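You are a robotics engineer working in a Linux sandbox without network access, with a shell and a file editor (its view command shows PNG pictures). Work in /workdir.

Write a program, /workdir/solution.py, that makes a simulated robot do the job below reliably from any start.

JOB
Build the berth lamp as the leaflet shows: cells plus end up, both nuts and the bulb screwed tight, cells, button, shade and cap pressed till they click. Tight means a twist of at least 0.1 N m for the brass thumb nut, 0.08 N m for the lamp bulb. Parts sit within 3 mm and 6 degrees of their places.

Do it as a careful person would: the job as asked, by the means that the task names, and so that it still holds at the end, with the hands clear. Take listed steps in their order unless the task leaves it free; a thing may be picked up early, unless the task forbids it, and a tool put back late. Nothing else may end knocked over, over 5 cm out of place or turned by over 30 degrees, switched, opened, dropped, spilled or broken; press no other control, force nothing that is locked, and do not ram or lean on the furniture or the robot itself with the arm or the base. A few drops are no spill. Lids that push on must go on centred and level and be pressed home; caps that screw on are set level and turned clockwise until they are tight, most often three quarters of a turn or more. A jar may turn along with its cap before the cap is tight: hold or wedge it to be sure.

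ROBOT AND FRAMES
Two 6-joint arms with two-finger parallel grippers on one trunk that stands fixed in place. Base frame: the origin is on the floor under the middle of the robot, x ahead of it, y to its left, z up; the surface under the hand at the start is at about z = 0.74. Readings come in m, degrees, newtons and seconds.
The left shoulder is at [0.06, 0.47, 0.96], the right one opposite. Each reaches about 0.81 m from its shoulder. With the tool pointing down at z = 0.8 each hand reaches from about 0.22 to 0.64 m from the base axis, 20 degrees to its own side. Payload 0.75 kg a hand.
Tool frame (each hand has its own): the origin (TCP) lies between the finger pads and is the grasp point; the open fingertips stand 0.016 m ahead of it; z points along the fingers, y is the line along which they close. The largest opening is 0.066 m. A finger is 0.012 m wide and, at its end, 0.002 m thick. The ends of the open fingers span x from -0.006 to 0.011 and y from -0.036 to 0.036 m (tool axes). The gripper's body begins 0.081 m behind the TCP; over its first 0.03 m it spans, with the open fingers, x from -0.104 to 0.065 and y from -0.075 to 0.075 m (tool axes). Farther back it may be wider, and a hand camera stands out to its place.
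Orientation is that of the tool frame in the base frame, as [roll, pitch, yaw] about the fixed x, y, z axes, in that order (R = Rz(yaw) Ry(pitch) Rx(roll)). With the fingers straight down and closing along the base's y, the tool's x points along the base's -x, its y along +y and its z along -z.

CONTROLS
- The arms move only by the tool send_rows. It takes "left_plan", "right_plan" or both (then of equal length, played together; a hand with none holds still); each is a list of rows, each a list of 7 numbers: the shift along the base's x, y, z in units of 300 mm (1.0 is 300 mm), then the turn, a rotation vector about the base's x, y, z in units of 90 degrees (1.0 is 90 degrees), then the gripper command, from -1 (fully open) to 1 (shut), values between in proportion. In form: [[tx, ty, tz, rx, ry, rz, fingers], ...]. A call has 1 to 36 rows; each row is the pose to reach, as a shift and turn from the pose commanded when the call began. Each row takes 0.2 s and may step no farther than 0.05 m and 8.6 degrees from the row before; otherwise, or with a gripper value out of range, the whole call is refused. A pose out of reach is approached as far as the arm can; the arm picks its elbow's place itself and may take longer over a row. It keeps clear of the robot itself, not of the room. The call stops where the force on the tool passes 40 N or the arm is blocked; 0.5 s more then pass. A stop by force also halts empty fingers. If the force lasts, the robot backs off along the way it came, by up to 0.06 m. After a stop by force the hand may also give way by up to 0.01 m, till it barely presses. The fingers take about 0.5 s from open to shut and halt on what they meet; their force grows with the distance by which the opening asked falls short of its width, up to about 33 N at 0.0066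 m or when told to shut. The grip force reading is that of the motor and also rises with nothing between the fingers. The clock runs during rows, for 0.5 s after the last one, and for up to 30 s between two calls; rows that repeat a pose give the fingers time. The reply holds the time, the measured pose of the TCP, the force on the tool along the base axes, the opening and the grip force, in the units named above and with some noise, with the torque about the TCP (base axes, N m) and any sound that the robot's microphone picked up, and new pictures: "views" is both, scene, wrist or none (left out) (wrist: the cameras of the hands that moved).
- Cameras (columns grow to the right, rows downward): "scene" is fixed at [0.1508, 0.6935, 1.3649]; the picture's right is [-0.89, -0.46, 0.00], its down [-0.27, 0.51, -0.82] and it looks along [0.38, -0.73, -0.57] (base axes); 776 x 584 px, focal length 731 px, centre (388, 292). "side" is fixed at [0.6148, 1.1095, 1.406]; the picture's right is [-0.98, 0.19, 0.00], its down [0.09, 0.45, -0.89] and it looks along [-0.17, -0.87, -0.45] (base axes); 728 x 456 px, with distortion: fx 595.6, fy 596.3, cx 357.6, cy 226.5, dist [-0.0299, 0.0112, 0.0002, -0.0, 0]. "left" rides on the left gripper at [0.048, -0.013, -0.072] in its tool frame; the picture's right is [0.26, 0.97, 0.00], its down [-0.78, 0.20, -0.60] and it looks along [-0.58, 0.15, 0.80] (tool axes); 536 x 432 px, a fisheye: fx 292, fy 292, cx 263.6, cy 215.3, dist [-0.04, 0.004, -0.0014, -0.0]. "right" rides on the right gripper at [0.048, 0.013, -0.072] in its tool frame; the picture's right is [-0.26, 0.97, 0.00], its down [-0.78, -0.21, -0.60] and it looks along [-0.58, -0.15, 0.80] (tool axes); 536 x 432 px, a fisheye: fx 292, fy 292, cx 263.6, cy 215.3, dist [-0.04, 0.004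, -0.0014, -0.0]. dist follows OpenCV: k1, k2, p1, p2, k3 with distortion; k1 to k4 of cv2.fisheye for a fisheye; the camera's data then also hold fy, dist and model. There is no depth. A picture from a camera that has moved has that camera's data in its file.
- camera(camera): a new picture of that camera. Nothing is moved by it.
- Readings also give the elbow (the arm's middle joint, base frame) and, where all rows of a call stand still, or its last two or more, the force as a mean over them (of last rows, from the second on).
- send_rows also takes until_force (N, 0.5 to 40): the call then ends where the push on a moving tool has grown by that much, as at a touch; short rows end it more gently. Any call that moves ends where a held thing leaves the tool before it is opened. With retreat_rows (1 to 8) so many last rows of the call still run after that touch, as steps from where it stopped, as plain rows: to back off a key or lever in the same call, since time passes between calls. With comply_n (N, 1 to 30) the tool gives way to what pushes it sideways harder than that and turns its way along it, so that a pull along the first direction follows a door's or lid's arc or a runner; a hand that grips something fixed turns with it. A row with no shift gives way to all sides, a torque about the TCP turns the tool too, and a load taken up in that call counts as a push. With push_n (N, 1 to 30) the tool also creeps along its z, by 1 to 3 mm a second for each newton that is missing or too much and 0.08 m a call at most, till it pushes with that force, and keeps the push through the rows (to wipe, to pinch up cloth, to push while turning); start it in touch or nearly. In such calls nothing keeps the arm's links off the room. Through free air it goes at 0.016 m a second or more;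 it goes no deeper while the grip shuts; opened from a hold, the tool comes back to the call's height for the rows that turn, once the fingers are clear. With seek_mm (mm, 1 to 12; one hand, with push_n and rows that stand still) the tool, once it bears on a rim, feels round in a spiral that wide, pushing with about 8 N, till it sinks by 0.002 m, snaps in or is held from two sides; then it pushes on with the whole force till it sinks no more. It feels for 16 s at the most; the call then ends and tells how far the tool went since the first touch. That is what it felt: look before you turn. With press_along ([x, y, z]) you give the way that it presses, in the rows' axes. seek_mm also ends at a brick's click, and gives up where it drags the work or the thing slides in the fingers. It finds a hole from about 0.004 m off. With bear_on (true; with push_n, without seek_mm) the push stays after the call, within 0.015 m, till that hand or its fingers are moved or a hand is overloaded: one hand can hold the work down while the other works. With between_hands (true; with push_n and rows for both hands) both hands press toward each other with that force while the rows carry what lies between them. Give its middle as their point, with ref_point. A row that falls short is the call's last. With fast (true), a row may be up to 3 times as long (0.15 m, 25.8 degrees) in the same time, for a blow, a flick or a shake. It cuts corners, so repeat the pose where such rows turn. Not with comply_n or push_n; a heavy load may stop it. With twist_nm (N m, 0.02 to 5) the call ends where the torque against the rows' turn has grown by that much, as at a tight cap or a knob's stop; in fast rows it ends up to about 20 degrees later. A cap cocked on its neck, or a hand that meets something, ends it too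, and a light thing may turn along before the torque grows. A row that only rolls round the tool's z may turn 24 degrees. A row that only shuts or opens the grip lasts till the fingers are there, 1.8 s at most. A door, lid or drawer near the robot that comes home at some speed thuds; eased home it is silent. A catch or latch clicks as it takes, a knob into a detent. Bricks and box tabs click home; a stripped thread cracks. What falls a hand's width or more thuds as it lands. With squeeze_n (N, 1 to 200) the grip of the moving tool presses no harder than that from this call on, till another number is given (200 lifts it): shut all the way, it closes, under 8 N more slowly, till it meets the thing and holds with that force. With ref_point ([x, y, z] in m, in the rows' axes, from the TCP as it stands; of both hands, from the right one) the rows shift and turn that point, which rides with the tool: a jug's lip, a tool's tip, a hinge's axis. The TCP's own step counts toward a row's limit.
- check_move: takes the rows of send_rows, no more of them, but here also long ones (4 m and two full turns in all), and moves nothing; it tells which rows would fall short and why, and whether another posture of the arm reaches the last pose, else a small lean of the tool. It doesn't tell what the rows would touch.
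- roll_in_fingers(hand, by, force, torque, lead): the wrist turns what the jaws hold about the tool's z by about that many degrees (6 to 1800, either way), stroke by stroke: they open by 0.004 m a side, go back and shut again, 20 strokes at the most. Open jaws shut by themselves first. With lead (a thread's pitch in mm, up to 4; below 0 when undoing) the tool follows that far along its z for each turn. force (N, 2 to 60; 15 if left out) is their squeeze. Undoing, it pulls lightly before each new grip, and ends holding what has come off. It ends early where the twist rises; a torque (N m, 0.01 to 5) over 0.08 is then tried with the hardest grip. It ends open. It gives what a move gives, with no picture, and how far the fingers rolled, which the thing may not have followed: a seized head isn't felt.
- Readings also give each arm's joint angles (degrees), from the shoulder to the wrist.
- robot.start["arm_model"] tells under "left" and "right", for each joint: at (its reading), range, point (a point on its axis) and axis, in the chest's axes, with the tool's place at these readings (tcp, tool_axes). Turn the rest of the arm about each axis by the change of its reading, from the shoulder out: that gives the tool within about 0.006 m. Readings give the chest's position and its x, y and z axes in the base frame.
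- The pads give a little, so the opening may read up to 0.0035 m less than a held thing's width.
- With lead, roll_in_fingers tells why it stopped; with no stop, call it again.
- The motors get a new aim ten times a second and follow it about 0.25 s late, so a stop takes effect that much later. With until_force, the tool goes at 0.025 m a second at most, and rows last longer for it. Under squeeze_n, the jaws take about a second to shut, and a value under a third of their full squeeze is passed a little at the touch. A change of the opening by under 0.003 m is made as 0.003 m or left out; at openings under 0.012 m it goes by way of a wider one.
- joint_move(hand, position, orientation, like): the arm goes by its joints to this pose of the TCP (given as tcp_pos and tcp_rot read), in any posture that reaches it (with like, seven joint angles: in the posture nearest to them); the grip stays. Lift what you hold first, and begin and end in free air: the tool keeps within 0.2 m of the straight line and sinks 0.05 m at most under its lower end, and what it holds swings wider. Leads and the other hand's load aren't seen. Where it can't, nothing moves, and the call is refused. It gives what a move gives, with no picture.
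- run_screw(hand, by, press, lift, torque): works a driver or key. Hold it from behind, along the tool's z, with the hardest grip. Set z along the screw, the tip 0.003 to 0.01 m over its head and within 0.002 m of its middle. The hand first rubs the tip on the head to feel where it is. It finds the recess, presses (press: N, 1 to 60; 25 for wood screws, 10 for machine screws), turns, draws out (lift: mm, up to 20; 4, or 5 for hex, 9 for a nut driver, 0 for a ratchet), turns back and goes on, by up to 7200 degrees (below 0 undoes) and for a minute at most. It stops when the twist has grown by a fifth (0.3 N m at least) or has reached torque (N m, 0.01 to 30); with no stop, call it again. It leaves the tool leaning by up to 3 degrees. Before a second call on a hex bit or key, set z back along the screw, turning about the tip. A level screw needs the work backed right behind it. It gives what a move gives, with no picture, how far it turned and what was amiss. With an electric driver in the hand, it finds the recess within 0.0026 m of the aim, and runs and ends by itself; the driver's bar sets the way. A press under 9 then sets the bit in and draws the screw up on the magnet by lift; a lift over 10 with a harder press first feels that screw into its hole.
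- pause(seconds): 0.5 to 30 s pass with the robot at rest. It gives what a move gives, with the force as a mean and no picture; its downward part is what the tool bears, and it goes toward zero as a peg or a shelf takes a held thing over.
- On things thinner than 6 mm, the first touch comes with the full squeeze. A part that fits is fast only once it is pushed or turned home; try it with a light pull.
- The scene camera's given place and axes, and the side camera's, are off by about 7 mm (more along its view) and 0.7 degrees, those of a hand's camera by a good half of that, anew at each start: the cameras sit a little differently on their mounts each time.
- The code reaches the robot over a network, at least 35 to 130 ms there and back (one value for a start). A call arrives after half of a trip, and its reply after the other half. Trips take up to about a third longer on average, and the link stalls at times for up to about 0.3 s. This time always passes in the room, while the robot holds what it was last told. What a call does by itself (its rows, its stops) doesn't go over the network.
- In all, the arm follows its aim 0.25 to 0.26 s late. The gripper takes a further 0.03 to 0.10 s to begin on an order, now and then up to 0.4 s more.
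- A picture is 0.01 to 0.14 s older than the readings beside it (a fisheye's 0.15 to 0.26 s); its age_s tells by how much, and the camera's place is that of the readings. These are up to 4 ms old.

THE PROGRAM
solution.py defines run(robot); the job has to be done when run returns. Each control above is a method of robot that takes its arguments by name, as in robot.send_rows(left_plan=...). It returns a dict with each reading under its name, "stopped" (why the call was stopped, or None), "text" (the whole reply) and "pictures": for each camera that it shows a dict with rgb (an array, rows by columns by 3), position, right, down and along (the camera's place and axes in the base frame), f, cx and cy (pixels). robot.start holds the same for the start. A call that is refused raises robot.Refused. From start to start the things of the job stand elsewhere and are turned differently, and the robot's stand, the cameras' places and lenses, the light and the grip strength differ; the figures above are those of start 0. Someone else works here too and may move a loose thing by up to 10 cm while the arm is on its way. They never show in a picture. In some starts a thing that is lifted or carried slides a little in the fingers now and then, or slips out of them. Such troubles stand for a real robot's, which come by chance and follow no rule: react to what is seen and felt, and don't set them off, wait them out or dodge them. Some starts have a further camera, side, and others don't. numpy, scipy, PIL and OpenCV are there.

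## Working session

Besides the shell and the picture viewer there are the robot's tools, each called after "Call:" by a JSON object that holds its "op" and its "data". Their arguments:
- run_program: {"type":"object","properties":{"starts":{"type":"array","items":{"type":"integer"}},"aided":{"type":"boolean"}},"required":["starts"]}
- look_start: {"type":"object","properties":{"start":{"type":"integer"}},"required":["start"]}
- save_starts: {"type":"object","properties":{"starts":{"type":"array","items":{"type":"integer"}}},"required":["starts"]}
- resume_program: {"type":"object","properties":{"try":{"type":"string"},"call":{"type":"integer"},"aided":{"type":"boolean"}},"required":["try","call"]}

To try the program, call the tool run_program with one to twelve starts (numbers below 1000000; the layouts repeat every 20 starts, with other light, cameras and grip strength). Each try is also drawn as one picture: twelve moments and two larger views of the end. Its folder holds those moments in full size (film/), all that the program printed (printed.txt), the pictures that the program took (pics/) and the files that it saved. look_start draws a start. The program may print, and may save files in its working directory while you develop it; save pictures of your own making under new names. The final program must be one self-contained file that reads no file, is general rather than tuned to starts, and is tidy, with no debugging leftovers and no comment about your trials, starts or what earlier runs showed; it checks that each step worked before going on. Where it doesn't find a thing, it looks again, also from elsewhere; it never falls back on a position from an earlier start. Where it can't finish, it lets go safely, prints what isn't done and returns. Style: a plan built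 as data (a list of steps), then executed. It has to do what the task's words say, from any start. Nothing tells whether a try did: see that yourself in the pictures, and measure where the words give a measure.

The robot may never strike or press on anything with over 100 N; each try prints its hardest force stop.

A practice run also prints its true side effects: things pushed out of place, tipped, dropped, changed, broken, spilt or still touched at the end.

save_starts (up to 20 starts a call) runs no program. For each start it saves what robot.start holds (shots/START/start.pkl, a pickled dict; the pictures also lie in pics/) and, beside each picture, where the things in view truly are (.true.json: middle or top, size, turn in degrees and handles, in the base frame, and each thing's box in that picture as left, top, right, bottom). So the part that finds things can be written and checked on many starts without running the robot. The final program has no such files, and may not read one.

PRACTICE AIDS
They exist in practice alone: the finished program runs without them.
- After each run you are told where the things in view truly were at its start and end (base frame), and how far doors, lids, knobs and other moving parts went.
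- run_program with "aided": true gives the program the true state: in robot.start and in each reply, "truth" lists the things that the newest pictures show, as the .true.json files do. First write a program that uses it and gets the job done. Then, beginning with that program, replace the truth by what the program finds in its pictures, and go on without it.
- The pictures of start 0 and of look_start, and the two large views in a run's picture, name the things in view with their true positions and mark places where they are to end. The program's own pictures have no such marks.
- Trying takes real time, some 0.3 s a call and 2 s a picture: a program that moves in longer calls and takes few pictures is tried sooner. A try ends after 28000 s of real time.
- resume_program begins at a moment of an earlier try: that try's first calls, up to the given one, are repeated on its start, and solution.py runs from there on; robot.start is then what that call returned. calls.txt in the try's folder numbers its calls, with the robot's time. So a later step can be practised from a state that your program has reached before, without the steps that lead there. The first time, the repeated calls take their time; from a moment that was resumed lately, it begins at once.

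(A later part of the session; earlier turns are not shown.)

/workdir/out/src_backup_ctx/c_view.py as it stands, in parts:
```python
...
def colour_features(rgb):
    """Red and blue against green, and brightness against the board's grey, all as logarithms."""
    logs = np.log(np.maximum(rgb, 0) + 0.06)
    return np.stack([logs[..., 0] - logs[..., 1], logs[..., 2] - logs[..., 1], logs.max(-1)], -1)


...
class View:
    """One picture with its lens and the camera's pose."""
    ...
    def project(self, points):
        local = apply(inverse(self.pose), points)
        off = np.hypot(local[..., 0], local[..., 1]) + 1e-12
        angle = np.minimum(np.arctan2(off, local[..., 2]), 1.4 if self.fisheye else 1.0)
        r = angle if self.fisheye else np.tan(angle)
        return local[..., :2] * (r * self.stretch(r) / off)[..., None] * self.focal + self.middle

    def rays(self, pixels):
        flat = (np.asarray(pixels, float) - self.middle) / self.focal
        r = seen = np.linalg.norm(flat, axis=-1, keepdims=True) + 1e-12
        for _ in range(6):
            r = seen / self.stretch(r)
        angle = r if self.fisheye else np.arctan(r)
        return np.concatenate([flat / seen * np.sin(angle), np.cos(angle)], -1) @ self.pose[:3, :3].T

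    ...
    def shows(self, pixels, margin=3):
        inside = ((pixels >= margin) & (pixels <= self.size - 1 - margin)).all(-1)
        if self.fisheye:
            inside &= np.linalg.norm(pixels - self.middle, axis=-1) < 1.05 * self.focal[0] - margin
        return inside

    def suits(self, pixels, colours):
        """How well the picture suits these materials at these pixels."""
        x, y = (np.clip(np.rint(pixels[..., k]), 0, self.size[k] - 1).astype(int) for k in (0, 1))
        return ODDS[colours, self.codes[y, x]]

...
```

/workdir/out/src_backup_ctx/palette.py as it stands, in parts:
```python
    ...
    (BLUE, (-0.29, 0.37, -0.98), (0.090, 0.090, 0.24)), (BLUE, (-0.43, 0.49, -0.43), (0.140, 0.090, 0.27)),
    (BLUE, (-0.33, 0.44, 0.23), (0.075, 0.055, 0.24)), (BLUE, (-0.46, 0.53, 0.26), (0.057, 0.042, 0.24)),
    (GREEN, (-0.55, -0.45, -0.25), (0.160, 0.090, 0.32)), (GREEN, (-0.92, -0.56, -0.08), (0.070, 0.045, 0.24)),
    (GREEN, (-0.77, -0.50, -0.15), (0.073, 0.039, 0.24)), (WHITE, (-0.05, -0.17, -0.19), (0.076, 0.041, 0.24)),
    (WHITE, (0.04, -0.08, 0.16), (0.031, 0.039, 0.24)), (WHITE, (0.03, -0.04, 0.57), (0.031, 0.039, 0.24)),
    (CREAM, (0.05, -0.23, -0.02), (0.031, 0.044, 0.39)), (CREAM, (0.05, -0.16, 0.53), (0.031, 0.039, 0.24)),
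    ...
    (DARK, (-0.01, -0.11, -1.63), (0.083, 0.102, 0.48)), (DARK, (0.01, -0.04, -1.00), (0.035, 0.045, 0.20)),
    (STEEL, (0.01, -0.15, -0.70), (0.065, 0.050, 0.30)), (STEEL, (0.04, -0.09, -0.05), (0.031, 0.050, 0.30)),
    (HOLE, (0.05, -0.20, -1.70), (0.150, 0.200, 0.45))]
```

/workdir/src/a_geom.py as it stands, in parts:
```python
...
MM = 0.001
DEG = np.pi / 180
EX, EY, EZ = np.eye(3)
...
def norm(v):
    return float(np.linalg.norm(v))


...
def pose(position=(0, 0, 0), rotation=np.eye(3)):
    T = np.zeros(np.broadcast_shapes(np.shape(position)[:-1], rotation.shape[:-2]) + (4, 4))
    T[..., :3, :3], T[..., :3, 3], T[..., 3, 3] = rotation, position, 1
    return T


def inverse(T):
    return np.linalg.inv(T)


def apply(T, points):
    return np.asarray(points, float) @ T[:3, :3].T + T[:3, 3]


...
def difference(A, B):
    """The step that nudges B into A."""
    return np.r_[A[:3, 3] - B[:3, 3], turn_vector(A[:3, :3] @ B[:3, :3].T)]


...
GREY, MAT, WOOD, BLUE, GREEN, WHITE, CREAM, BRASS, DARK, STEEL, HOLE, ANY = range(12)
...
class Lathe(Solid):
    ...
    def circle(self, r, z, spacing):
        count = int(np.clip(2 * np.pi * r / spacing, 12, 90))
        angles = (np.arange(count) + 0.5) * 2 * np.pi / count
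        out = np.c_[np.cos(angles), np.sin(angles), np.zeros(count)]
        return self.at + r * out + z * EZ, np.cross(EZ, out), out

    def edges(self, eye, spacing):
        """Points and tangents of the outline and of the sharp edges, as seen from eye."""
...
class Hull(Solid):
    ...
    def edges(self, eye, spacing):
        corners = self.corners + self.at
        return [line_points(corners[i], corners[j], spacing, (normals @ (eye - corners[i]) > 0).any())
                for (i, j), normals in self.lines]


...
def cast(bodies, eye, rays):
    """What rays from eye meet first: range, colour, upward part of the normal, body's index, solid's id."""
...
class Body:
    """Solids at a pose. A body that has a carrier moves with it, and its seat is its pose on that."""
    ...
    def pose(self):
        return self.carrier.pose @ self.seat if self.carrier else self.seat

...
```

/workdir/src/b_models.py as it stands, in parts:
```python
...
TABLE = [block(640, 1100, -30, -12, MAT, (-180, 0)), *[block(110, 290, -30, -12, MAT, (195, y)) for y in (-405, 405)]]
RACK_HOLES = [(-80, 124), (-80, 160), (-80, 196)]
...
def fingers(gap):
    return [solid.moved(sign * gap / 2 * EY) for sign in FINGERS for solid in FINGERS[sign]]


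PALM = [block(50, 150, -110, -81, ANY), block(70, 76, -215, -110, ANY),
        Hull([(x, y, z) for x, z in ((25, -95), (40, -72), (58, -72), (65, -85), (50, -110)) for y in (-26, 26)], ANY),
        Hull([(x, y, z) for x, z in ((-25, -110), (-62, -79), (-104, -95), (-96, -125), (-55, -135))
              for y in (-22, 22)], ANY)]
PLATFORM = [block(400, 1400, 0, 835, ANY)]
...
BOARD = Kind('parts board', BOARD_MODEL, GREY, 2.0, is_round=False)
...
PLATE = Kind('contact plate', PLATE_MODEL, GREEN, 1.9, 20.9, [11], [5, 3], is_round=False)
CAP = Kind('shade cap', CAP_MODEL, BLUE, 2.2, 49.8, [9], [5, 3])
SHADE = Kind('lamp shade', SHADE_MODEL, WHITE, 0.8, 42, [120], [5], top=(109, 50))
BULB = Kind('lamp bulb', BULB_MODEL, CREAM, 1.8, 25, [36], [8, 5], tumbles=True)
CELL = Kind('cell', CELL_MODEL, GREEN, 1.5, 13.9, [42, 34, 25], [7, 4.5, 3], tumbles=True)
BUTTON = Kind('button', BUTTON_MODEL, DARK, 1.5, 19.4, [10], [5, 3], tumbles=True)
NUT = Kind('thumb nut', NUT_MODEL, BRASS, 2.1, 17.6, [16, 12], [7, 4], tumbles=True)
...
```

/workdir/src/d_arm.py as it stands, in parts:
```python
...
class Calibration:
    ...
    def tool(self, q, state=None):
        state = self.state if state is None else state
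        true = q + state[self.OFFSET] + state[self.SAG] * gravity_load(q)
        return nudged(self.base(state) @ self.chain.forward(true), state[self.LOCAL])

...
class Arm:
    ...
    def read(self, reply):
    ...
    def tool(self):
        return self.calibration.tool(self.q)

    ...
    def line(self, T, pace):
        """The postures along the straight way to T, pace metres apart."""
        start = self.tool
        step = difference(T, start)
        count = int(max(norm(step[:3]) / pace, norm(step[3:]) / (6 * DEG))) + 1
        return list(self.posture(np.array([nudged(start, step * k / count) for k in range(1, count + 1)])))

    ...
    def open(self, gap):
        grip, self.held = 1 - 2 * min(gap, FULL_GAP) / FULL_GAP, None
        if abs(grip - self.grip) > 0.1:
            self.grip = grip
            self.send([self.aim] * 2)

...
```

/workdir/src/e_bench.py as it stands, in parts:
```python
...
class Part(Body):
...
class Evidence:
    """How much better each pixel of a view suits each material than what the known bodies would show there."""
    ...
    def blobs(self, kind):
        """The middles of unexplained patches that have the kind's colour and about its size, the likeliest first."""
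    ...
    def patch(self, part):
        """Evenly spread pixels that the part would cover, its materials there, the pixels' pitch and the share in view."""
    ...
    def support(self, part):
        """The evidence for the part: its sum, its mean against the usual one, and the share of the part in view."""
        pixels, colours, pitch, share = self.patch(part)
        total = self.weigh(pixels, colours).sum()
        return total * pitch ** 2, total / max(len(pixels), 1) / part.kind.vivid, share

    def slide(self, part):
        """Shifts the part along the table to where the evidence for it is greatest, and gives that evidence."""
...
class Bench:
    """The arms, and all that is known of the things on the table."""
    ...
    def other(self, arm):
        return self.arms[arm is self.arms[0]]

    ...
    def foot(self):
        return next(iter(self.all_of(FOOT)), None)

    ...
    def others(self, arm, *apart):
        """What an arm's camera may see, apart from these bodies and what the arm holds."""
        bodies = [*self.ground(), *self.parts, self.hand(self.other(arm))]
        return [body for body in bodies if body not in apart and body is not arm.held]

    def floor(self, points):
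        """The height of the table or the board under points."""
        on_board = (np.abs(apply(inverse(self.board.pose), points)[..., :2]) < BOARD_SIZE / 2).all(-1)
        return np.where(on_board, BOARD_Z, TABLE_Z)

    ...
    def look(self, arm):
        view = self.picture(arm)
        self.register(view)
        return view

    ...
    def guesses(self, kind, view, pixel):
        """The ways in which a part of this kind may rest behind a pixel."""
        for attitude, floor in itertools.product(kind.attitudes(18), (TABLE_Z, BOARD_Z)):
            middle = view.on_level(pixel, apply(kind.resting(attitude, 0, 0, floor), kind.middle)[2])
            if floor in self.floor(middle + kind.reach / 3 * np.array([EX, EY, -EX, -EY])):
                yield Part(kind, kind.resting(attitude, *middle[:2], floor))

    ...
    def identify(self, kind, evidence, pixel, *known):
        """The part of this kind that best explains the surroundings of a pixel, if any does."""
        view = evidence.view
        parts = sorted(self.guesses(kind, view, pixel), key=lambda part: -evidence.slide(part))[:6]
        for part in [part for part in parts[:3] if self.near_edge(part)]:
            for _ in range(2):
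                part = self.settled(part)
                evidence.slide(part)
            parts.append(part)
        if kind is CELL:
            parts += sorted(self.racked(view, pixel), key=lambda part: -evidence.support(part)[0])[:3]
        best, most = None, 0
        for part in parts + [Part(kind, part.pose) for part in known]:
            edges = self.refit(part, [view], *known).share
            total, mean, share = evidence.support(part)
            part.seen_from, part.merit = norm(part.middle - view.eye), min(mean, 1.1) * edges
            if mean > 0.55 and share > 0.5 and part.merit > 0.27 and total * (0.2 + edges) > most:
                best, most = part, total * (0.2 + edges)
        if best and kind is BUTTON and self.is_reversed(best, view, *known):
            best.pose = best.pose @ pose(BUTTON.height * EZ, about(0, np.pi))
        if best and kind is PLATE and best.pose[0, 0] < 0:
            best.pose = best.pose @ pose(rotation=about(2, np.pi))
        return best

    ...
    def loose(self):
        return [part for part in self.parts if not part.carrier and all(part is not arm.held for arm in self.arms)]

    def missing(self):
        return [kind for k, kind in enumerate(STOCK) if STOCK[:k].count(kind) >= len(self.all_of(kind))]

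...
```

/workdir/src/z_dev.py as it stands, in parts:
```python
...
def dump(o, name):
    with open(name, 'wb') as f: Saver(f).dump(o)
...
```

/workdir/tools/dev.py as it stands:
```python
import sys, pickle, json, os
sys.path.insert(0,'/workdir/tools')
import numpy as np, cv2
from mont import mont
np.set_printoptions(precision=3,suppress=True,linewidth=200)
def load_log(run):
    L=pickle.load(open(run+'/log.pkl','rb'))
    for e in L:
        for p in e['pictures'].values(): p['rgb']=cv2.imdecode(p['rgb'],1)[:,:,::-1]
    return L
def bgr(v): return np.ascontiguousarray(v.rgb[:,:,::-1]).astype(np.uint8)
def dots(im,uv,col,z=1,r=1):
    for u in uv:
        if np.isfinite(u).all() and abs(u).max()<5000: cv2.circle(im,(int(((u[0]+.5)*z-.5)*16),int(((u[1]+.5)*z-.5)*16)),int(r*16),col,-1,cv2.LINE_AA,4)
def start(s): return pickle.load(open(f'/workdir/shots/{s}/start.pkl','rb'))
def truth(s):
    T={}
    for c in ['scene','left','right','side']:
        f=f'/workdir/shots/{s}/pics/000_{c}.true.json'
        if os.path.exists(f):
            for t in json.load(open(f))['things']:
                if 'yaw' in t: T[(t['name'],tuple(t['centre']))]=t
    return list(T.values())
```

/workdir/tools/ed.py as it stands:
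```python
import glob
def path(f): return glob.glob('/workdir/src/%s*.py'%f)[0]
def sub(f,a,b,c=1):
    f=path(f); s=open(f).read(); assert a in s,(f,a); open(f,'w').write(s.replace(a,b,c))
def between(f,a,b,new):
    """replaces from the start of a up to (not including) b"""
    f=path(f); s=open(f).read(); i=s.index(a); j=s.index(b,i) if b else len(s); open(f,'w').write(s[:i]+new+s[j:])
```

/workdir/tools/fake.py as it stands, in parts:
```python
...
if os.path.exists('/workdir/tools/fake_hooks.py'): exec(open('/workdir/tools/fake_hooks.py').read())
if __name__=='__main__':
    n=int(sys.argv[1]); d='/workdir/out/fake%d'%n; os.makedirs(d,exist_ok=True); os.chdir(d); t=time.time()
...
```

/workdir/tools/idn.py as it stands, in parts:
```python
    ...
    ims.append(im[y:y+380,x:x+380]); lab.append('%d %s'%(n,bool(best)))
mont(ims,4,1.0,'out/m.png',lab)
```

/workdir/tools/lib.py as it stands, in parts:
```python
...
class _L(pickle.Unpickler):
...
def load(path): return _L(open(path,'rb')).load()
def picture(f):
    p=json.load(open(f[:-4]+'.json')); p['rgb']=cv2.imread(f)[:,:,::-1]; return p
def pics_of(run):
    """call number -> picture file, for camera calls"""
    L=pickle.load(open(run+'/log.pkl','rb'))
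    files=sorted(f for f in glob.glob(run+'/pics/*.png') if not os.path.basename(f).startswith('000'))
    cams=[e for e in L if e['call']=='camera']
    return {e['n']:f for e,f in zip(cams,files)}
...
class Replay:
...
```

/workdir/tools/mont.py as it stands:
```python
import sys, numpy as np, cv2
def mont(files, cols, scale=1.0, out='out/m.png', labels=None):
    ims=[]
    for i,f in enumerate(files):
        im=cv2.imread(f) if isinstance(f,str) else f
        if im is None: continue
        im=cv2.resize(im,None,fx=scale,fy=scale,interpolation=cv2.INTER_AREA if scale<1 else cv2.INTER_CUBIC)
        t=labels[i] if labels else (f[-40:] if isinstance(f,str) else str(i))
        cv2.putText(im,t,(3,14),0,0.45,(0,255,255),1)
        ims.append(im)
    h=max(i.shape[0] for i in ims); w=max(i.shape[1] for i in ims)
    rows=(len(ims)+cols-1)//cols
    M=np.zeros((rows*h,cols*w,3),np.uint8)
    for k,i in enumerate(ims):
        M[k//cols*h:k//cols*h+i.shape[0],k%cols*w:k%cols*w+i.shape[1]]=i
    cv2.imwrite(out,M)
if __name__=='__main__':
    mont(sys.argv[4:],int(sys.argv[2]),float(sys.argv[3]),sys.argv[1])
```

```bash
cd /workdir && sed -i "s|files=sorted(f for f in glob.glob(run+'/pics/\*.png') if not os.path.basename(f).startswith('000'))|files=sorted((f for f in glob.glob(run+'/pics/*.png') if not os.path.basename(f).startswith('000')),key=lambda f:int(os.path.basename(f).split('_')[0]))|" tools/lib.py && cat > tools/cands.py <<'E'
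# cands.py run... : candidates of identify for every kind in the empty-handed looks of aided runs -> out/cands/RUN.pkl
exec(open('/workdir/tools/lib.py').read())
import io,time
NAMES={'green cell':CELL,'brass thumb nut':NUT,'lamp bulb':BULB,'dimmer button':BUTTON,'shade cap':CAP,'lamp shade':SHADE,'contact plate':PLATE}
KN={k:n for n,k in list(globals().items()) if isinstance(k,Kind)}
_refit=Bench.refit; C=[]
def refit(s,part,views,*a):
    f=_refit(s,part,views,*a); C.append((part,f.hits.sum(),f.edges.sum())); return f
Bench.refit=refit
os.makedirs('out/cands',exist_ok=True)
for run in sys.argv[1:]:
    K=load(run+'/looks.pkl'); R=Replay(run); ns=sorted(K); out=[]; t0=time.time(); seenposes=[]
    bc=next(t for n in ns for t in K[n][2] if t['name']=='lamp parts board')['centre']
    for n,nx in zip(ns,ns[1:]):
        b=_L(io.BytesIO(K[n][0])).load(); b.robot=R; R.n=n; arm=b.arms[K[n][1]=='right']
        if arm.held or not b.foot or n<15 or arm.gap<.05: continue
        if any(norm(difference(arm.tool,T)/[1,1,1,10,10,10])<.02 for T in seenposes): continue
        seenposes.append(arm.tool)
        for a in b.arms: a.clicked=False
        v=b.look(arm); T=[]
        for t in K[nx][2]:
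            if t['name'] in NAMES:
                c=apply(b.board.pose,np.array(t['centre'])-[bc[0],bc[1],.752])
                if norm((c-b.foot.place)[:2])>.09 or not any(p.carrier for p in b.parts): T.append((NAMES[t['name']],c,t['tilt']))
        allparts=list(b.parts); groups=[]
        for kind in NAMES.values():
            if not any(k is kind for k,_,_ in T) and kind not in b.missing() and not any(p.kind is kind for p in b.loose()): continue
            b.parts=[p for p in allparts if p.kind is not kind or p.carrier]
            E=Evidence(v,b.others(arm)); bl=E.blobs(kind)[:5]
            mine=[(c,tilt,v.project(c)) for k,c,tilt in T if k is kind and v.shows(v.project(c)) and norm(c-v.eye)<.45]
            rad=lambda c:v.focal[0]*kind.reach/norm(c-v.eye)
            pix=[(p,True) for p in bl]+[(px,False) for c,_,px in mine if not any(norm(p-px)<rad(c) for p in bl)]
            for p,isblob in pix:
                C.clear(); b.identify(kind,E,p)
                groups.append(dict(kind=KN[kind],blob=isblob,pixel=p,cands=[(q.pose,h,e) for q,h,e in C],true=[(c,t) for k,c,t in T if k is kind]))
            b.parts=allparts
        out.append(dict(n=n,file=R.P[n],pose=v.pose,grey=v.grey,gap=arm.gap,riders=[r.pose for r in v.riders],board=b.board.pose,table=b.table.pose,hand=(b.other(arm).gap,b.other(arm).tool),
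                        parts=[(KN[p.kind],p.pose,bool(p.carrier)) for p in allparts],groups=groups))
    pickle.dump(out,open('out/cands/%s.pkl'%os.path.basename(run),'wb')); print(run,len(out),sum(len(o['groups']) for o in out),'%.0fs'%(time.time()-t0),flush=True)
E
export OPENBLAS_NUM_THREADS=1
(python tools/cands.py runs/024_start12 runs/024_start10 runs/024_start8 runs/019_start2 runs/019_start3 runs/019_start4 > out/c1.txt 2>&1 &) ; (python tools/cands.py runs/024_start9 runs/024_start11 runs/024_start13 runs/019_start5 runs/019_start6 runs/019_start7 > out/c2.txt 2>&1 &); sleep 45; cat out/c1.txt out/c2.txt
for s in 9 11 12 13; do echo == $s; grep -h "sunk\|FAILED\|push.*snap" runs/024_start$s/detail.txt | sed 's/tcp.*//' | cut -c1-75 | awk '{printf "%s; ", $0}' | sed 's/  */ /g' | cut -c1-1800; echo; done
```

```text
runs/024_start9 24 205 37s
== 9
[101 186s] sunk far cell [ 1.17 -0.63 13.14]; [105 191s] push 15 left ; [159 281s] sunk middle cell [-0.3 -0.21 15.51]; [163 287s] push 15 left ; [218 378s] sunk near cell [ 0.56 -0.03 13.89]; [235 401s] push 15 left ; [265 444s] sunk contact plate [ 0.8 -0.97 58.7 ]; [321 536s] sunk left nut [-0.09 1.02 66.03]; [579 928s] sunk right nut [-0.24 0.38 66.68]; [808 1288s] sunk bulb [ 0.09 -0.07 11.01]; [920 1459s] sunk button [-0.01 0.03 18.59]; [923 1463s] push 11 right ; [958 1524s] sunk shade [-0.05 0.53 19.77]; [973 1544s] push 15 right ; [1001 1598s] sunk cap [ 0.11 0.8 116.94]; [1003 1600s] push 7 right ; 

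== 11
[74 144s] sunk far cell [ 0.78 -1. 19.14]; [92 169s] push 15 left ; [142 257s] sunk middle cell [-0.5 0.07 19.62]; [160 282s] push 15 left ; [212 369s] sunk near cell [ 0.18 -0.17 19.89]; [229 392s] push 20 left ; [262 440s] sunk contact plate [ 1.2 -1.01 58.89]; [325 545s] sunk left nut [-0.93 1.26 66.56]; [513 848s] FAILED the thumb nut is no longer where it was; [522 874s] FAILED the thumb nut is no longer where it was; [557 950s] FAILED the thumb nut is no longer where it was; [603 1031s] sunk right nut [-1.1 0.53 67.04]; [831 1404s] sunk bulb [ 0.05 0.08 10.76]; [958 1621s] sunk button [-0.28 0.68 17.98]; [962 1627s] push 15 right ; [1001 1693s] sunk shade [ 0.96 0.75 18.13]; [1019 1718s] push 20 right ; [1046 1773s] sunk cap [ 0.28 0.69 116.16]; [1049 1777s] push 11 right ; 

== 12
[83 166s] FAILED the cell is no longer where it was; [115 220s] sunk far cell [-0.03 -0.03 14.13]; [119 226s] push 15 left ; [175 321s] sunk middle cell [ 1.34 -0.24 15.76]; [191 344s] push 15 left ; [241 433s] sunk near cell [ 1.01 -0.52 18.97]; [258 457s] push 20 left ; [289 503s] sunk contact plate [ 1.13 -1.03 58.9 ]; [340 588s] sunk left nut [-0.14 0.55 66.52]; [585 978s] sunk right nut [-1.02 0.04 66.37]; [838 1395s] sunk bulb [ 0.67 -0.56 11.05]; [968 1668s] FAILED no button was found; [1024 1829s] FAILED no button was found; [1076 1985s] FAILED no button was found; [1124 2132s] FAILED no button was found; [1172 2281s] FAILED no button was found; [1228 2444s] FAILED no button was found; 

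== 13
[109 210s] sunk far cell [ 0.28 -0.43 19.94]; [126 234s] push 20 left ; [184 338s] sunk middle cell [ 0.49 0.55 13.74]; [188 343s] push 15 left ; [267 485s] sunk near cell [ 0.22 -0.18 12.82]; [270 489s] push 11 left ; [302 538s] sunk contact plate [ 0.99 -0.99 59.03]; [359 631s] sunk left nut [-1.04 1.55 65.84]; [585 1000s] sunk right nut [ 0.02 -0. 66.41]; [824 1395s] sunk bulb [ 0.1 -0.83 11.04]; [932 1567s] sunk button [-0.67 0.79 17.61]; [935 1571s] push 11 right ; [977 1662s] sunk shade [ 2.01 0.77 18.53]; [982 1668s] push 15 right ; [1012 1725s] sunk cap [ 0.55 0.26 117.02]; [1015 1729s] push 11 right ; 
```

```bash
cd /workdir && cut -c1-150 runs/024_start11/detail.txt | grep -v "comb\|tq\| aim \|load" | awk -F'[][ ]' '($2>=503 && $2<=580)'; cut -c1-150 runs/024_start12/detail.txt | grep -v "comb\|tq\| aim \|load" | awk -F'[][ ]' '($2>=78 && $2<=92)'; grep "tq" runs/024_start9/detail.txt | awk -F'[][ ]' '($2>=385 && $2<=412)' | awk '{printf "%s %s %s; ",$3,$4,$6}'; sleep 200; cat out/c1.txt out/c2.txt
```

```text
[505 822s]    look left share 0.79 board 244/308 lamp 0/0 corr [ 0.24  0.08  0.06  0.   -0.03 -0.01] foot [335.4   22.25 739.99] 1.4
[505 822s] inspect thumb nut False [688.69 294.2  762.73] tilt 159 moved [0. 0. 0.]
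[507 827s]    look left share 0.89 board 134/150 lamp 0/0 corr [ 0.05  0.16  0.02  0.03 -0.01  0.03] foot [335.4   22.25 739.99] 1.4
[507 827s] survey [692.97 294.4  773.93] missing []
[509 830s]    look left share 0.75 board 148/197 lamp 0/0 corr [ 0.22 -0.11 -0.04  0.02 -0.03 -0.04] foot [335.4   22.25 739.99] 1.4
[509 830s] inspect thumb nut True [705.81 299.09 748.7 ] tilt 90 moved [1.68 0.52 0.02]
[509 830s] stage thumb nut
[509 830s] plan thumb nut [705.81 299.09 748.7 ] tilt 90 left cost 9.8 lean 30
[513 848s]    look left share 0.88 board 139/158 lamp 0/0 corr [-0.16  0.03 -0.02 -0.   -0.02 -0.05] foot [335.4   22.25 739.99] 1.4
[513 848s]    confirm False [0. 0. 0. 0. 0. 0.]
[513 848s] FAILED the thumb nut is no longer where it was
[519 867s]    look left share 0.76 board 141/186 lamp 0/0 corr [ 0.26 -0.21  0.02 -0.01 -0.04 -0.03] foot [335.4   22.25 739.99] 1.4
[519 867s] inspect thumb nut True [704.68 298.77 748.76] tilt 90 moved [-1.12 -0.32  0.05]
[519 867s] stage thumb nut
[519 867s] plan thumb nut [704.68 298.77 748.76] tilt 90 left cost 13.4 lean 30
[522 874s]    look left share 0.67 board 31/46 lamp 0/0 corr [ 0.02 -0.22  0.06 -0.01  0.    0.01] foot [335.4   22.25 739.99] 1.4
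[522 874s]    confirm False [0. 0. 0. 0. 0. 0.]
[522 874s] FAILED the thumb nut is no longer where it was
[527 883s]    look left share 0.69 board 112/163 lamp 0/0 corr [ 0.33 -0.05  0.2  -0.   -0.02  0.02] foot [335.4   22.25 739.99] 1.4
[527 883s] inspect thumb nut True [704.78 299.58 752.04] tilt 179 moved [0.09 0.8  3.29]
[527 883s] stage thumb nut
[527 883s] plan thumb nut [704.78 299.58 752.04] tilt 179 left cost 14.1 lean 45
[530 894s]    look left share 0.52 board 33/63 lamp 0/0 corr [-0.01  0.08  0.11 -0.    0.01 -0.  ] foot [335.4   22.25 739.99] 1.4
[530 894s]    confirm True [ 1.26  1.54  0.54 -0.27 -0.04  0.06]
[536 903s] shut on thumb nut left tcp [701.11 299.69 761.77] F [ 1.3 -1.3 -0.3] gap 16.8 {}
[538 905s]    look left share 0.50 board 30/60 lamp 0/0 corr [ 0.13  0.04  0.16  0.    0.   -0.  ] foot [335.4   22.25 739.99] 1.4
[538 905s] set down thumb nut
[541 919s]    look left share 0.71 board 72/101 lamp 0/0 corr [-0.19  0.26  0.05  0.01  0.01  0.03] foot [335.4   22.25 739.99] 1.4
[553 938s]    look left share 0.86 board 174/179 lamp 489/591 corr [-0.21  0.07 -0.08  0.02  0.01 -0.01] foot [335.7   23.06 739.98] 1.3
[553 938s] inspect thumb nut True [353.84 228.83 748.81] tilt 90 moved [-7.39 10.13  0.08]
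[553 938s] stage thumb nut
[553 938s] plan thumb nut [353.84 228.83 748.81] tilt 90 left cost 2.5 lean 40
[557 950s]    look left share 0.74 board 22/36 lamp 56/70 corr [-0.29 -0.03 -0.03 -0.02  0.02  0.01] foot [335.72  23.07 739.97] 1.3
[557 950s]    confirm False [0. 0. 0. 0. 0. 0.]
[557 950s] FAILED the thumb nut is no longer where it was
[562 958s]    look left share 0.82 board 233/284 lamp 0/0 corr [-0.27 -0.04  0.04 -0.02  0.01  0.02] foot [335.72  23.07 739.97] 1.3
[562 958s] inspect thumb nut True [350.73 229.62 748.81] tilt 90 moved [-3.1   0.79 -0.  ]
[562 958s] stage thumb nut
[562 958s] plan thumb nut [350.73 229.62 748.81] tilt 90 left cost 2.5 lean 40
[565 968s]    look left share 0.71 board 17/30 lamp 15/15 corr [-0.33 -0.13  0.07 -0.03  0.02 -0.03] foot [336.64  24.35 739.95] 1.3
[565 968s]    confirm True [ 0.34 -0.17  0.07  0.07 -0.08  0.28]
[570 975s] shut on thumb nut left tcp [361.24 239.78 755.89] F [ 0.3 -0.2 -0.2] gap 16.7 {}
[572 977s]    look left share 0.75 board 33/46 lamp 15/18 corr [-0.07 -0.07  0.09 -0.02  0.01  0.  ] foot [336.56  24.82 739.94] 1.3
[572 977s] set down thumb nut
[574 984s]    look left share 0.65 board 103/160 lamp 40/59 corr [-0.44  0.02 -0.1  -0.01  0.03 -0.02] foot [336.46  24.82 739.93] 1.2
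[80 159s]    look left share 0.82 board 309/377 lamp 0/0 corr [ 0.24 -0.14  0.5  -0.01 -0.08 -0.01] foot [332.29  19.43 739.99] 0.2
[80 159s] inspect cell True [477.95 192.64 780.08] tilt 0 moved [-1.99 -2.7   2.85]
[80 159s] plan cell [477.95 192.64 780.08] tilt 0 left cost 0.0 lean 0
[83 166s]    look left share 0.72 board 144/199 lamp 0/0 corr [ 0.09  0.08  0.4   0.09 -0.01  0.03] foot [332.29  19.43 739.99] 0.2
[83 166s]    confirm False [0. 0. 0. 0. 0. 0.]
[83 166s] FAILED the cell is no longer where it was
[88 174s]    look left share 0.81 board 273/338 lamp 0/0 corr [ 0.03  0.09  0.31  0.03 -0.03  0.01] foot [332.29  19.43 739.99] 0.2
[88 174s] inspect cell True [479.93 193.23 777.19] tilt 0 moved [ 1.97  0.59 -2.89]
[88 174s] plan cell [479.93 193.23 777.19] tilt 0 left cost 0.0 lean 0
[91 180s]    look left share 0.80 board 253/316 lamp 0/0 corr [ 0.18 -0.15  0.17 -0.01 -0.04  0.  ] foot [332.29  19.43 739.99] 0.2
[91 180s]    confirm True [-1.19 -0.48  0.01  0.06  0.02 -0.01]
tq20 0.11 16.8; tq7 0.03 16.8; tq7 0.05 16.8; tq7 0.02 16.8; tq7 0.08 16.8; tq7 0.04 16.8; tq7 0.04 16.8; runs/024_start12 42 318 55s
runs/024_start10 13 202 39s
runs/024_start8 5 102 19s
runs/019_start2 22 240 46s
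runs/019_start3 25 229 40s
runs/019_start4 18 240 45s
runs/024_start9 24 205 37s
runs/024_start11 27 223 42s
runs/024_start13 26 232 46s
runs/019_start5 23 214 41s
runs/019_start6 19 255 45s
runs/019_start7 16 170 32s
```

```bash
cd /workdir && cat > tools/cands2.py <<'E'
# loads out/cands and recomputes the colour support; rows -> out/rows.pkl ; pixel samples -> out/samples.pkl
exec(open('/workdir/tools/lib.py').read())
def scene(o,kind):
    v=View(picture(o['file']),o['grey']); v.pose=o['pose']; v.riders=[Body(fingers(o['gap']),o['riders'][0])]
    bodies=[Body(TABLE,o['table']),Body(PLATFORM,pose()),Body(BOARD.solids,o['board']),Body(PALM+fingers(o['hand'][0]),o['hand'][1])]
    return v,bodies+[Part(globals()[k],T) for k,T,c in o['parts'] if k!=kind or c]
def label(p,true):
    d=[(norm(p.middle-c),abs(p.tilt/DEG-t)) for c,t in true]
    if not d: return 0
    dist,dt=min(d)
    return 2 if dist<max(.006,.15*p.kind.reach)+.003 and dt<30 else 1 if dist<p.kind.reach+.012 else 0
if __name__=='__main__':
    rows=[];S=[]; half=int(sys.argv[1])
    for f in sorted(glob.glob('out/cands/*.pkl'))[half::2]:
        for o in pickle.load(open(f,'rb')):
            for kind in sorted({g['kind'] for g in o['groups']}):
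                v,bodies=scene(o,kind); E=Evidence(v,bodies); K=globals()[kind]; bl=E.blobs(K)[:5]
                for gi,g in enumerate(o['groups']):
                    if g['kind']!=kind: continue
                    best=None
                    for T,h,e in g['cands']:
                        p=Part(K,T); t,m,sh=E.support(p); l=label(p,g['true']); px=v.project(p.middle)
                        isblob=any(norm(q-px)<v.focal[0]*K.reach/norm(p.middle-v.eye) for q in bl)
                        rows.append(dict(run=f[10:-4],n=o['n'],g=gi,kind=kind,blob=isblob,label=l,hits=h,edges=e,total=t,mean=m,share=sh,dist=norm(p.middle-v.eye),tilt=p.tilt/DEG,pose=T,px=px,file=o['file']))
                        if l==2 and sh>.6 and (best is None or h/max(e,10)>best[0]): best=(h/max(e,10),p)
                    if best and best[0]>.45:
                        p=best[1]; pix,col,pitch,_=E.patch(p)
                        inner=np.all([cast([p],v.eye,v.rays(pix+d))[1]==col for d in np.array([[1.5,0],[-1.5,0],[0,1.5],[0,-1.5]])],0) if len(pix) else []
                        x,y=np.rint(pix[inner]).astype(int).T
                        S.append((f[10:-4],o['n'],kind,col[inner],colour_features(v.image[y,x]),v.suits(pix[inner],col[inner])))
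    pickle.dump((rows,S),open('out/rows%d.pkl'%half,'wb'))
E
cat > tools/cands3.py <<'E'
exec(open('/workdir/tools/lib.py').read())
import collections
rows=[];S=[]
for h in (0,1):
    a,b=pickle.load(open('out/rows%d.pkl'%h,'rb')); rows+=a; S+=b
G=collections.defaultdict(list)
for r in rows: r['e']=r['hits']/max(r['edges'],10); G[r['run'],r['n'],r['g']].append(r)
def evaluate(choose,show=False):
    T=collections.defaultdict(collections.Counter); bad=[]
    for key,rs in G.items():
        k=rs[0]['kind']; ok=[r for r in rs if r['label']==2 and r['share']>.6]; c=choose(rs); near='near' if min(r['dist'] for r in rs)<.22 else 'far'
        if ok: res='miss' if c is None else 'right' if c['label']==2 else 'wrongpose'; T[k,near]['noblob']+=not any(r['blob'] for r in ok)
        else: res='none' if c is None else 'phantom' if c['label']==0 else 'wrongpose'
        T[k,near][res]+=1
        if res in('miss','phantom','wrongpose'): bad.append((res,near,c,ok))
    if show:
        for k in sorted(T): print('%-7s %-4s'%k,' '.join('%s %3d'%(n,T[k][n]) for n in('right','miss','wrongpose','phantom','none','noblob')))
    return T,bad
def old(rs):
    c=[r for r in rs if r['mean']>.55 and r['share']>.5 and min(r['mean'],1.1)*r['e']>.27]
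    return max(c,key=lambda r:r['total']*(.2+r['e'])) if c else None
if __name__=='__main__':
    evaluate(old,True)
    MN='GREY MAT WOOD BLUE GREEN WHITE CREAM BRASS DARK STEEL HOLE'.split(); MN={globals()[m]:m for m in MN}
    for kind in sorted({s[2] for s in S}):
        col=np.concatenate([s[3] for s in S if s[2]==kind]); su=np.concatenate([s[5] for s in S if s[2]==kind])
        print(kind,{MN[c]:'%d %.2f'%((col==c).sum(),su[col==c].mean()) for c in np.unique(col)})
E
export OPENBLAS_NUM_THREADS=1; time (python tools/cands2.py 0 & python tools/cands2.py 1; wait); python tools/cands3.py
```

```text
BULB    far  right  27 miss   3 wrongpose  13 phantom   1 none 256 noblob   0
BULB    near right  13 miss   0 wrongpose   0 phantom   0 none  11 noblob   0
BUTTON  far  right  23 miss  17 wrongpose  16 phantom   1 none 318 noblob   0
BUTTON  near right  10 miss   4 wrongpose   2 phantom   0 none  65 noblob   0
CAP     far  right  52 miss   2 wrongpose  12 phantom   2 none 220 noblob   0
CAP     near right   8 miss   0 wrongpose   4 phantom   0 none  10 noblob   0
CELL    far  right  64 miss   9 wrongpose   6 phantom   0 none  52 noblob   6
CELL    near right  93 miss   3 wrongpose  11 phantom   0 none  15 noblob   2
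NUT     far  right  61 miss  12 wrongpose  14 phantom   9 none 632 noblob   8
NUT     near right  64 miss   1 wrongpose   5 phantom   0 none 164 noblob   2
PLATE   far  right  82 miss   0 wrongpose   4 phantom   0 none  42 noblob   0
PLATE   near right  12 miss   0 wrongpose   1 phantom   0 none   5 noblob   0
SHADE   far  right  30 miss  35 wrongpose   0 phantom   0 none  99 noblob   0
SHADE   near right   5 miss   1 wrongpose   3 phantom   0 none   6 noblob   0
BULB {'CREAM': '5758 0.91', 'STEEL': '794 0.81'}
BUTTON {'DARK': '16141 0.82'}
CAP {'BLUE': '19371 0.89'}
CELL {'GREEN': '12176 0.67', 'WHITE': '4430 0.90', 'STEEL': '506 0.68'}
NUT {'BRASS': '34800 0.94', 'HOLE': '295 0.39'}
PLATE {'GREEN': '12633 0.95', 'WHITE': '1188 0.92', 'HOLE': '239 0.44'}
SHADE {'WHITE': '17494 0.98', 'HOLE': '488 0.32'}
real	0m36.937s
user	1m13.018s
sys	0m0.312s
```

```bash
cd /workdir && cat > tools/cands4.py <<'E'
__name__='x'; exec(open('/workdir/tools/cands3.py').read())
from scipy.cluster.vq import kmeans2
for kind,c in (('CELL',GREEN),('CELL',WHITE),('CELL',STEEL),('BUTTON',DARK),('BULB',CREAM),('BULB',STEEL),('CAP',BLUE),('NUT',BRASS)):
    F=[];W=[];Rn=[]
    for run,n,k,col,f,su in S:
        if k==kind and (col==c).sum()>3:
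            m=(col==c)&(su<.4); F.append(f[m]); W.append(np.full(m.sum(),1/(col==c).sum())); Rn+= [run]*m.sum()
    tot=len(F); F=np.concatenate(F);W=np.concatenate(W);Rn=np.array(Rn)
    cen,l=kmeans2(F*[1,1,.3],4,seed=1,minit='++')
    print(kind,c,'uncovered %.2f'%(W.sum()/tot))
    for k in np.argsort([-W[l==k].sum() for k in range(4)]):
        if W[l==k].sum()/tot>.015: print('    %.3f'%(W[l==k].sum()/tot),F[l==k].mean(0),F[l==k].std(0),len(set(Rn[l==k])))
E
python tools/cands4.py; cat > tools/cands5.py <<'E'
__name__='x'; exec(open('/workdir/tools/cands3.py').read())
O={}
for f in glob.glob('out/cands/*.pkl'):
    for o in pickle.load(open(f,'rb')): O[f[10:-4],o['n']]=o
T,bad=evaluate(old)
for res,near,c,ok in bad:
    if res=='wrongpose' and near=='near':
        p=Part(globals()[c['kind']],c['pose']); t=min(O[c['run'],c['n']]['groups'][c['g']]['true'],key=lambda t:norm(t[0]-p.middle))
        print(c['run'],c['n'],c['kind'],'off',(p.middle-t[0])/MM,'tilt %.0f/%d e %.2f m %.2f'%(c['tilt'],t[1],c['e'],c['mean']),['%.2f/%.2f'%(r['e'],r['mean']) for r in ok[:2]])
E
python tools/cands5.py
```

```text
CELL 4 uncovered 0.26
    0.104 [-0.27 -0.24  0.19] [0.05 0.03 0.27] 12
    0.067 [-0.14 -0.57 -0.73] [0.15 0.12 0.22] 10
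    0.065 [-0.15 -0.14  0.39] [0.05 0.04 0.14] 11
    0.025 [-0.79 -0.62 -0.78] [0.12 0.05 0.26] 9
CELL 5 uncovered 0.05
    0.015 [ 0.02 -0.06 -0.48] [0.03 0.03 0.31] 11
CELL 9 uncovered 0.18
    0.070 [-0.1  -0.22 -0.51] [0.12 0.04 0.17] 8
    0.055 [-0.01 -0.   -0.53] [0.01 0.01 0.13] 4
    0.049 [0.01 0.   0.51] [0.02 0.02 0.08] 5
BUTTON 8 uncovered 0.10
    0.049 [ 0.02 -0.01 -0.35] [0.03 0.05 0.11] 10
    0.035 [-0.25 -0.26 -1.72] [0.05 0.06 0.18] 7
    0.017 [-0.22 -0.19 -1.29] [0.05 0.08 0.24] 8
BULB 6 uncovered 0.06
    0.037 [ 0.03 -0.03  0.57] [0.02 0.02 0.06] 9
BULB 9 uncovered 0.11
    0.054 [0.01 0.02 0.54] [0.01 0.01 0.08] 6
    0.024 [-0.16 -0.2  -0.75] [0.02 0.02 0.18] 4
    0.019 [-0.05 -0.07 -0.15] [0.05 0.05 0.1 ] 4
    0.016 [-0.01 -0.02 -0.56] [0.01 0.01 0.12] 2
CAP 3 uncovered 0.05
    0.035 [-0.19  0.31  0.41] [0.02 0.02 0.12] 11
NUT 7 uncovered 0.02
019_start2 57 NUT off [-3.97 -1.51  3.08] tilt 180/90 e 0.52 m 0.86 ['0.49/0.69', '0.50/0.81']
019_start4 138 CELL off [10.63 -3.84 -0.23] tilt 90/90 e 0.45 m 0.79 []
019_start4 141 CELL off [  1.08   0.69 -27.52] tilt 90/90 e 0.62 m 0.96 []
019_start4 215 NUT off [-3.93 -7.16  9.02] tilt 90/0 e 0.58 m 0.95 []
019_start4 218 CELL off [ -0.33 -29.82  -0.33] tilt 90/90 e 0.72 m 0.97 []
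019_start4 218 CELL off [ -0.33 -29.85  -0.26] tilt 90/90 e 0.69 m 0.97 []
019_start6 207 CELL off [  1.1   -0.61 -28.61] tilt 90/90 e 0.78 m 1.28 []
024_start10 30 CELL off [-3.79 37.08 -0.59] tilt 90/90 e 0.57 m 1.02 []
024_start10 141 CELL off [ 7.74  9.14 -0.32] tilt 90/90 e 0.64 m 1.03 ['0.61/0.96', '0.26/0.79']
024_start12 1066 CAP off [ 7.43 -4.45  7.61] tilt 10/0 e 0.47 m 0.83 ['0.26/0.70']
019_start7 162 CELL off [  0.34  -0.85 -29.56] tilt 90/90 e 0.75 m 1.16 []
019_start7 162 CELL off [  0.34  -0.85 -29.56] tilt 90/90 e 0.73 m 1.16 []
024_start11 505 NUT off [ 0.44 -1.1  -3.39] tilt 90/180 e 0.55 m 0.60 []
024_start11 509 NUT off [ 1.72 -0.27 -3.32] tilt 90/180 e 0.47 m 0.67 []
024_start11 972 SHADE off [  1.13   1.29 -21.22] tilt 0/1 e 0.61 m 1.22 []
024_start11 1028 CAP off [ -0.47   0.26 -30.2 ] tilt 0/0 e 0.53 m 1.05 []
024_start13 198 CELL off [ -0.33  -0.07 -29.31] tilt 90/90 e 0.71 m 1.14 []
024_start13 758 BUTTON off [-0.5   0.48 -0.02] tilt 180/0 e 0.60 m 1.32 []
024_start13 801 BUTTON off [-3.69  2.54  1.92] tilt 90/0 e 0.63 m 0.59 []
024_start13 956 SHADE off [  2.22   1.01 -25.49] tilt 0/1 e 0.72 m 0.93 []
024_start13 993 CAP off [ -1.2   -1.45 -30.42] tilt 0/0 e 0.50 m 1.03 []
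024_start9 32 CELL off [  1.73  -1.81 -25.56] tilt 91/91 e 0.55 m 1.03 []
024_start9 170 PLATE off [0.15 0.05 0.52] tilt 0/0 e 0.69 m 0.98 []
024_start9 240 NUT off [ 2.    0.84 -0.13] tilt 90/90 e 0.41 m 0.81 []
024_start9 933 SHADE off [  2.51   1.36 -27.08] tilt 0/0 e 0.70 m 0.89 []
024_start9 982 CAP off [ -1.91  -2.05 -31.04] tilt 0/0 e 0.60 m 1.05 []
```

```bash
cd /workdir && python - <<'E'
exec(open('/workdir/tools/ed.py').read())
sub('palette',"(BLUE, (-0.46, 0.53, 0.26), (0.057, 0.042, 0.24)),\n","(BLUE, (-0.46, 0.53, 0.26), (0.057, 0.042, 0.24)),\n    (BLUE, (-0.19, 0.31, 0.41), (0.030, 0.030, 0.15)), (GREEN, (-0.79, -0.62, -0.78), (0.120, 0.050, 0.26)),\n    (GREEN, (-0.24, -0.57, -0.73), (0.100, 0.090, 0.20)), (GREEN, (-0.28, -0.24, 0.25), (0.035, 0.030, 0.17)),\n")
sub('palette',"    (STEEL, (0.01, -0.15","    (DARK, (0.02, -0.01, -0.60), (0.030, 0.035, 0.13)), (DARK, (-0.24, -0.24, -1.65), (0.050, 0.060, 0.20)),\n    (STEEL, (0.01, -0.15")
between('e',"        parts = sorted(self.guesses(","        for part in [part for part in parts[:3]","""        parts = sorted(self.guesses(kind, view, pixel), key=lambda part: -evidence.slide(part))
        parts = [part for rank, part in enumerate(parts) if rank < 6 or kind.tumbles and np.sin(part.tilt) < 0.1]
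""")
sub('e',"""            if floor in self.floor(middle + kind.reach / 3 * np.array([EX, EY, -EX, -EY])):
""","""            in_rack = (np.abs(apply(inverse(self.board.pose), middle)[:2] / MM - RACK_HOLES[1]) < (13, 50)).all()
            if floor in self.floor(middle + kind.reach / 3 * np.array([EX, EY, -EX, -EY])) and not in_rack:
""")
s=open('tools/cands.py').read()
s=s.replace("        if any(norm(difference(arm.tool","        bn=_L(io.BytesIO(K[nx][0])).load()\n        if any(a.held for a in bn.arms): continue\n        if any(norm(difference(arm.tool")
s=s.replace("if arm.held or not b.foot or n<15 or arm.gap<.05: continue","if arm.held or not b.foot or n<15 or (arm.gap<.05 and not (R.L[nx-1]['call']=='send_rows' and norm((arm.tool[:3,3]-b.foot.place)[:2])>.1)): continue")
s=s.replace("        if any(a.held for a in bn.arms): continue\n","        TT=K[nx][2]\n        if any(a.held for a in bn.arms): TT=K[n][2]\n").replace("for t in K[nx][2]:","for t in TT:")
open('tools/cands.py','w').write(s)
E
export OPENBLAS_NUM_THREADS=1
python tools/cands.py runs/024_start12 runs/024_start10 runs/024_start8 runs/019_start2 runs/019_start3 runs/019_start4 > out/c1.txt 2>&1 & python tools/cands.py runs/024_start9 runs/024_start11 runs/024_start13 runs/019_start5 runs/019_start6 runs/019_start7 > out/c2.txt 2>&1; wait; tail -n2 out/c1.txt out/c2.txt; python tools/cands2.py 0 & python tools/cands2.py 1; wait; python tools/cands3.py
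```

```text
==> out/c1.txt <==
runs/019_start3 36 314 68s
runs/019_start4 27 311 69s

==> out/c2.txt <==
runs/019_start6 29 346 76s
runs/019_start7 24 228 46s
BULB    far  right  28 miss   7 wrongpose  14 phantom   1 none 271 noblob   0
BULB    near right  25 miss   0 wrongpose   0 phantom   0 none  34 noblob   0
BUTTON  far  right  27 miss  19 wrongpose  19 phantom   2 none 413 noblob   0
BUTTON  near right  17 miss   6 wrongpose   2 phantom   1 none 171 noblob   0
CAP     far  right  58 miss   0 wrongpose  15 phantom   4 none 257 noblob   0
CAP     near right  12 miss   0 wrongpose   1 phantom   0 none  18 noblob   0
CELL    far  right  62 miss   3 wrongpose   7 phantom   0 none  57 noblob   0
CELL    near right 156 miss   5 wrongpose  15 phantom   0 none  38 noblob   5
NUT     far  right  73 miss  13 wrongpose  17 phantom  13 none 737 noblob  10
NUT     near right 131 miss  12 wrongpose   6 phantom   0 none 369 noblob   3
PLATE   far  right  84 miss   1 wrongpose   5 phantom   0 none  67 noblob   0
PLATE   near right  28 miss   0 wrongpose   1 phantom   0 none   9 noblob   0
SHADE   far  right  28 miss  35 wrongpose   2 phantom   0 none 131 noblob   0
SHADE   near right   8 miss   1 wrongpose   0 phantom   0 none   7 noblob   0
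BULB {'CREAM': '8092 0.91', 'STEEL': '1055 0.82'}
BUTTON {'DARK': '25300 0.92'}
CAP {'BLUE': '22822 0.92'}
CELL {'GREEN': '16856 0.81', 'WHITE': '6941 0.86', 'STEEL': '787 0.71'}
NUT {'BRASS': '56058 0.93', 'HOLE': '683 0.50'}
PLATE {'GREEN': '16518 0.95', 'WHITE': '1515 0.92', 'HOLE': '366 0.48'}
SHADE {'WHITE': '17506 0.98', 'HOLE': '595 0.42'}
```

```bash
cd /workdir && cat > tools/cands6.py <<'E'
__name__='x'; exec(open('/workdir/tools/cands3.py').read())
ims=[];lab=[]
for kind in ('CELL','NUT','BUTTON','BULB','SHADE','CAP'):
  for near in (1,0):
    im=np.full((300,260,3),255,np.uint8); P=lambda r:(int(20+r['e']*230),int(280-(np.clip(r['mean'],-.3,1.5)+.3)*150))
    for m in (0,.5,1): cv2.line(im,P(dict(e=0,mean=m)),P(dict(e=1,mean=m)),(200,200,200))
    for e in (0,.25,.5,.75,1): cv2.line(im,P(dict(e=e,mean=-.3)),P(dict(e=e,mean=1.5)),(200,200,200))
    for key,rs in G.items():
        rs=[r for r in rs if r['kind']==kind and r['share']>.5 and (r['dist']<.22)==near]
        sc=lambda r:r['e']+.5*min(r['mean'],1.1)
        if any(r['label']==2 for r in rs): cv2.circle(im,P(max((r for r in rs if r['label']==2),key=sc)),2,(0,160,0),-1)
        elif rs and all(r['label']==0 for r in rs): r=max(rs,key=sc); cv2.circle(im,P(r),2,(0,0,255) if r['hits']>=12 else (255,150,0),-1)
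    cv2.putText(im,kind+(' near' if near else ' far'),(100,14),0,.45,(0,0,0)); ims.append(im); lab.append('')
mont(ims,6,1.0,'out/m.png',lab)
E
python tools/cands6.py && echo ok
```

```text
ok
```

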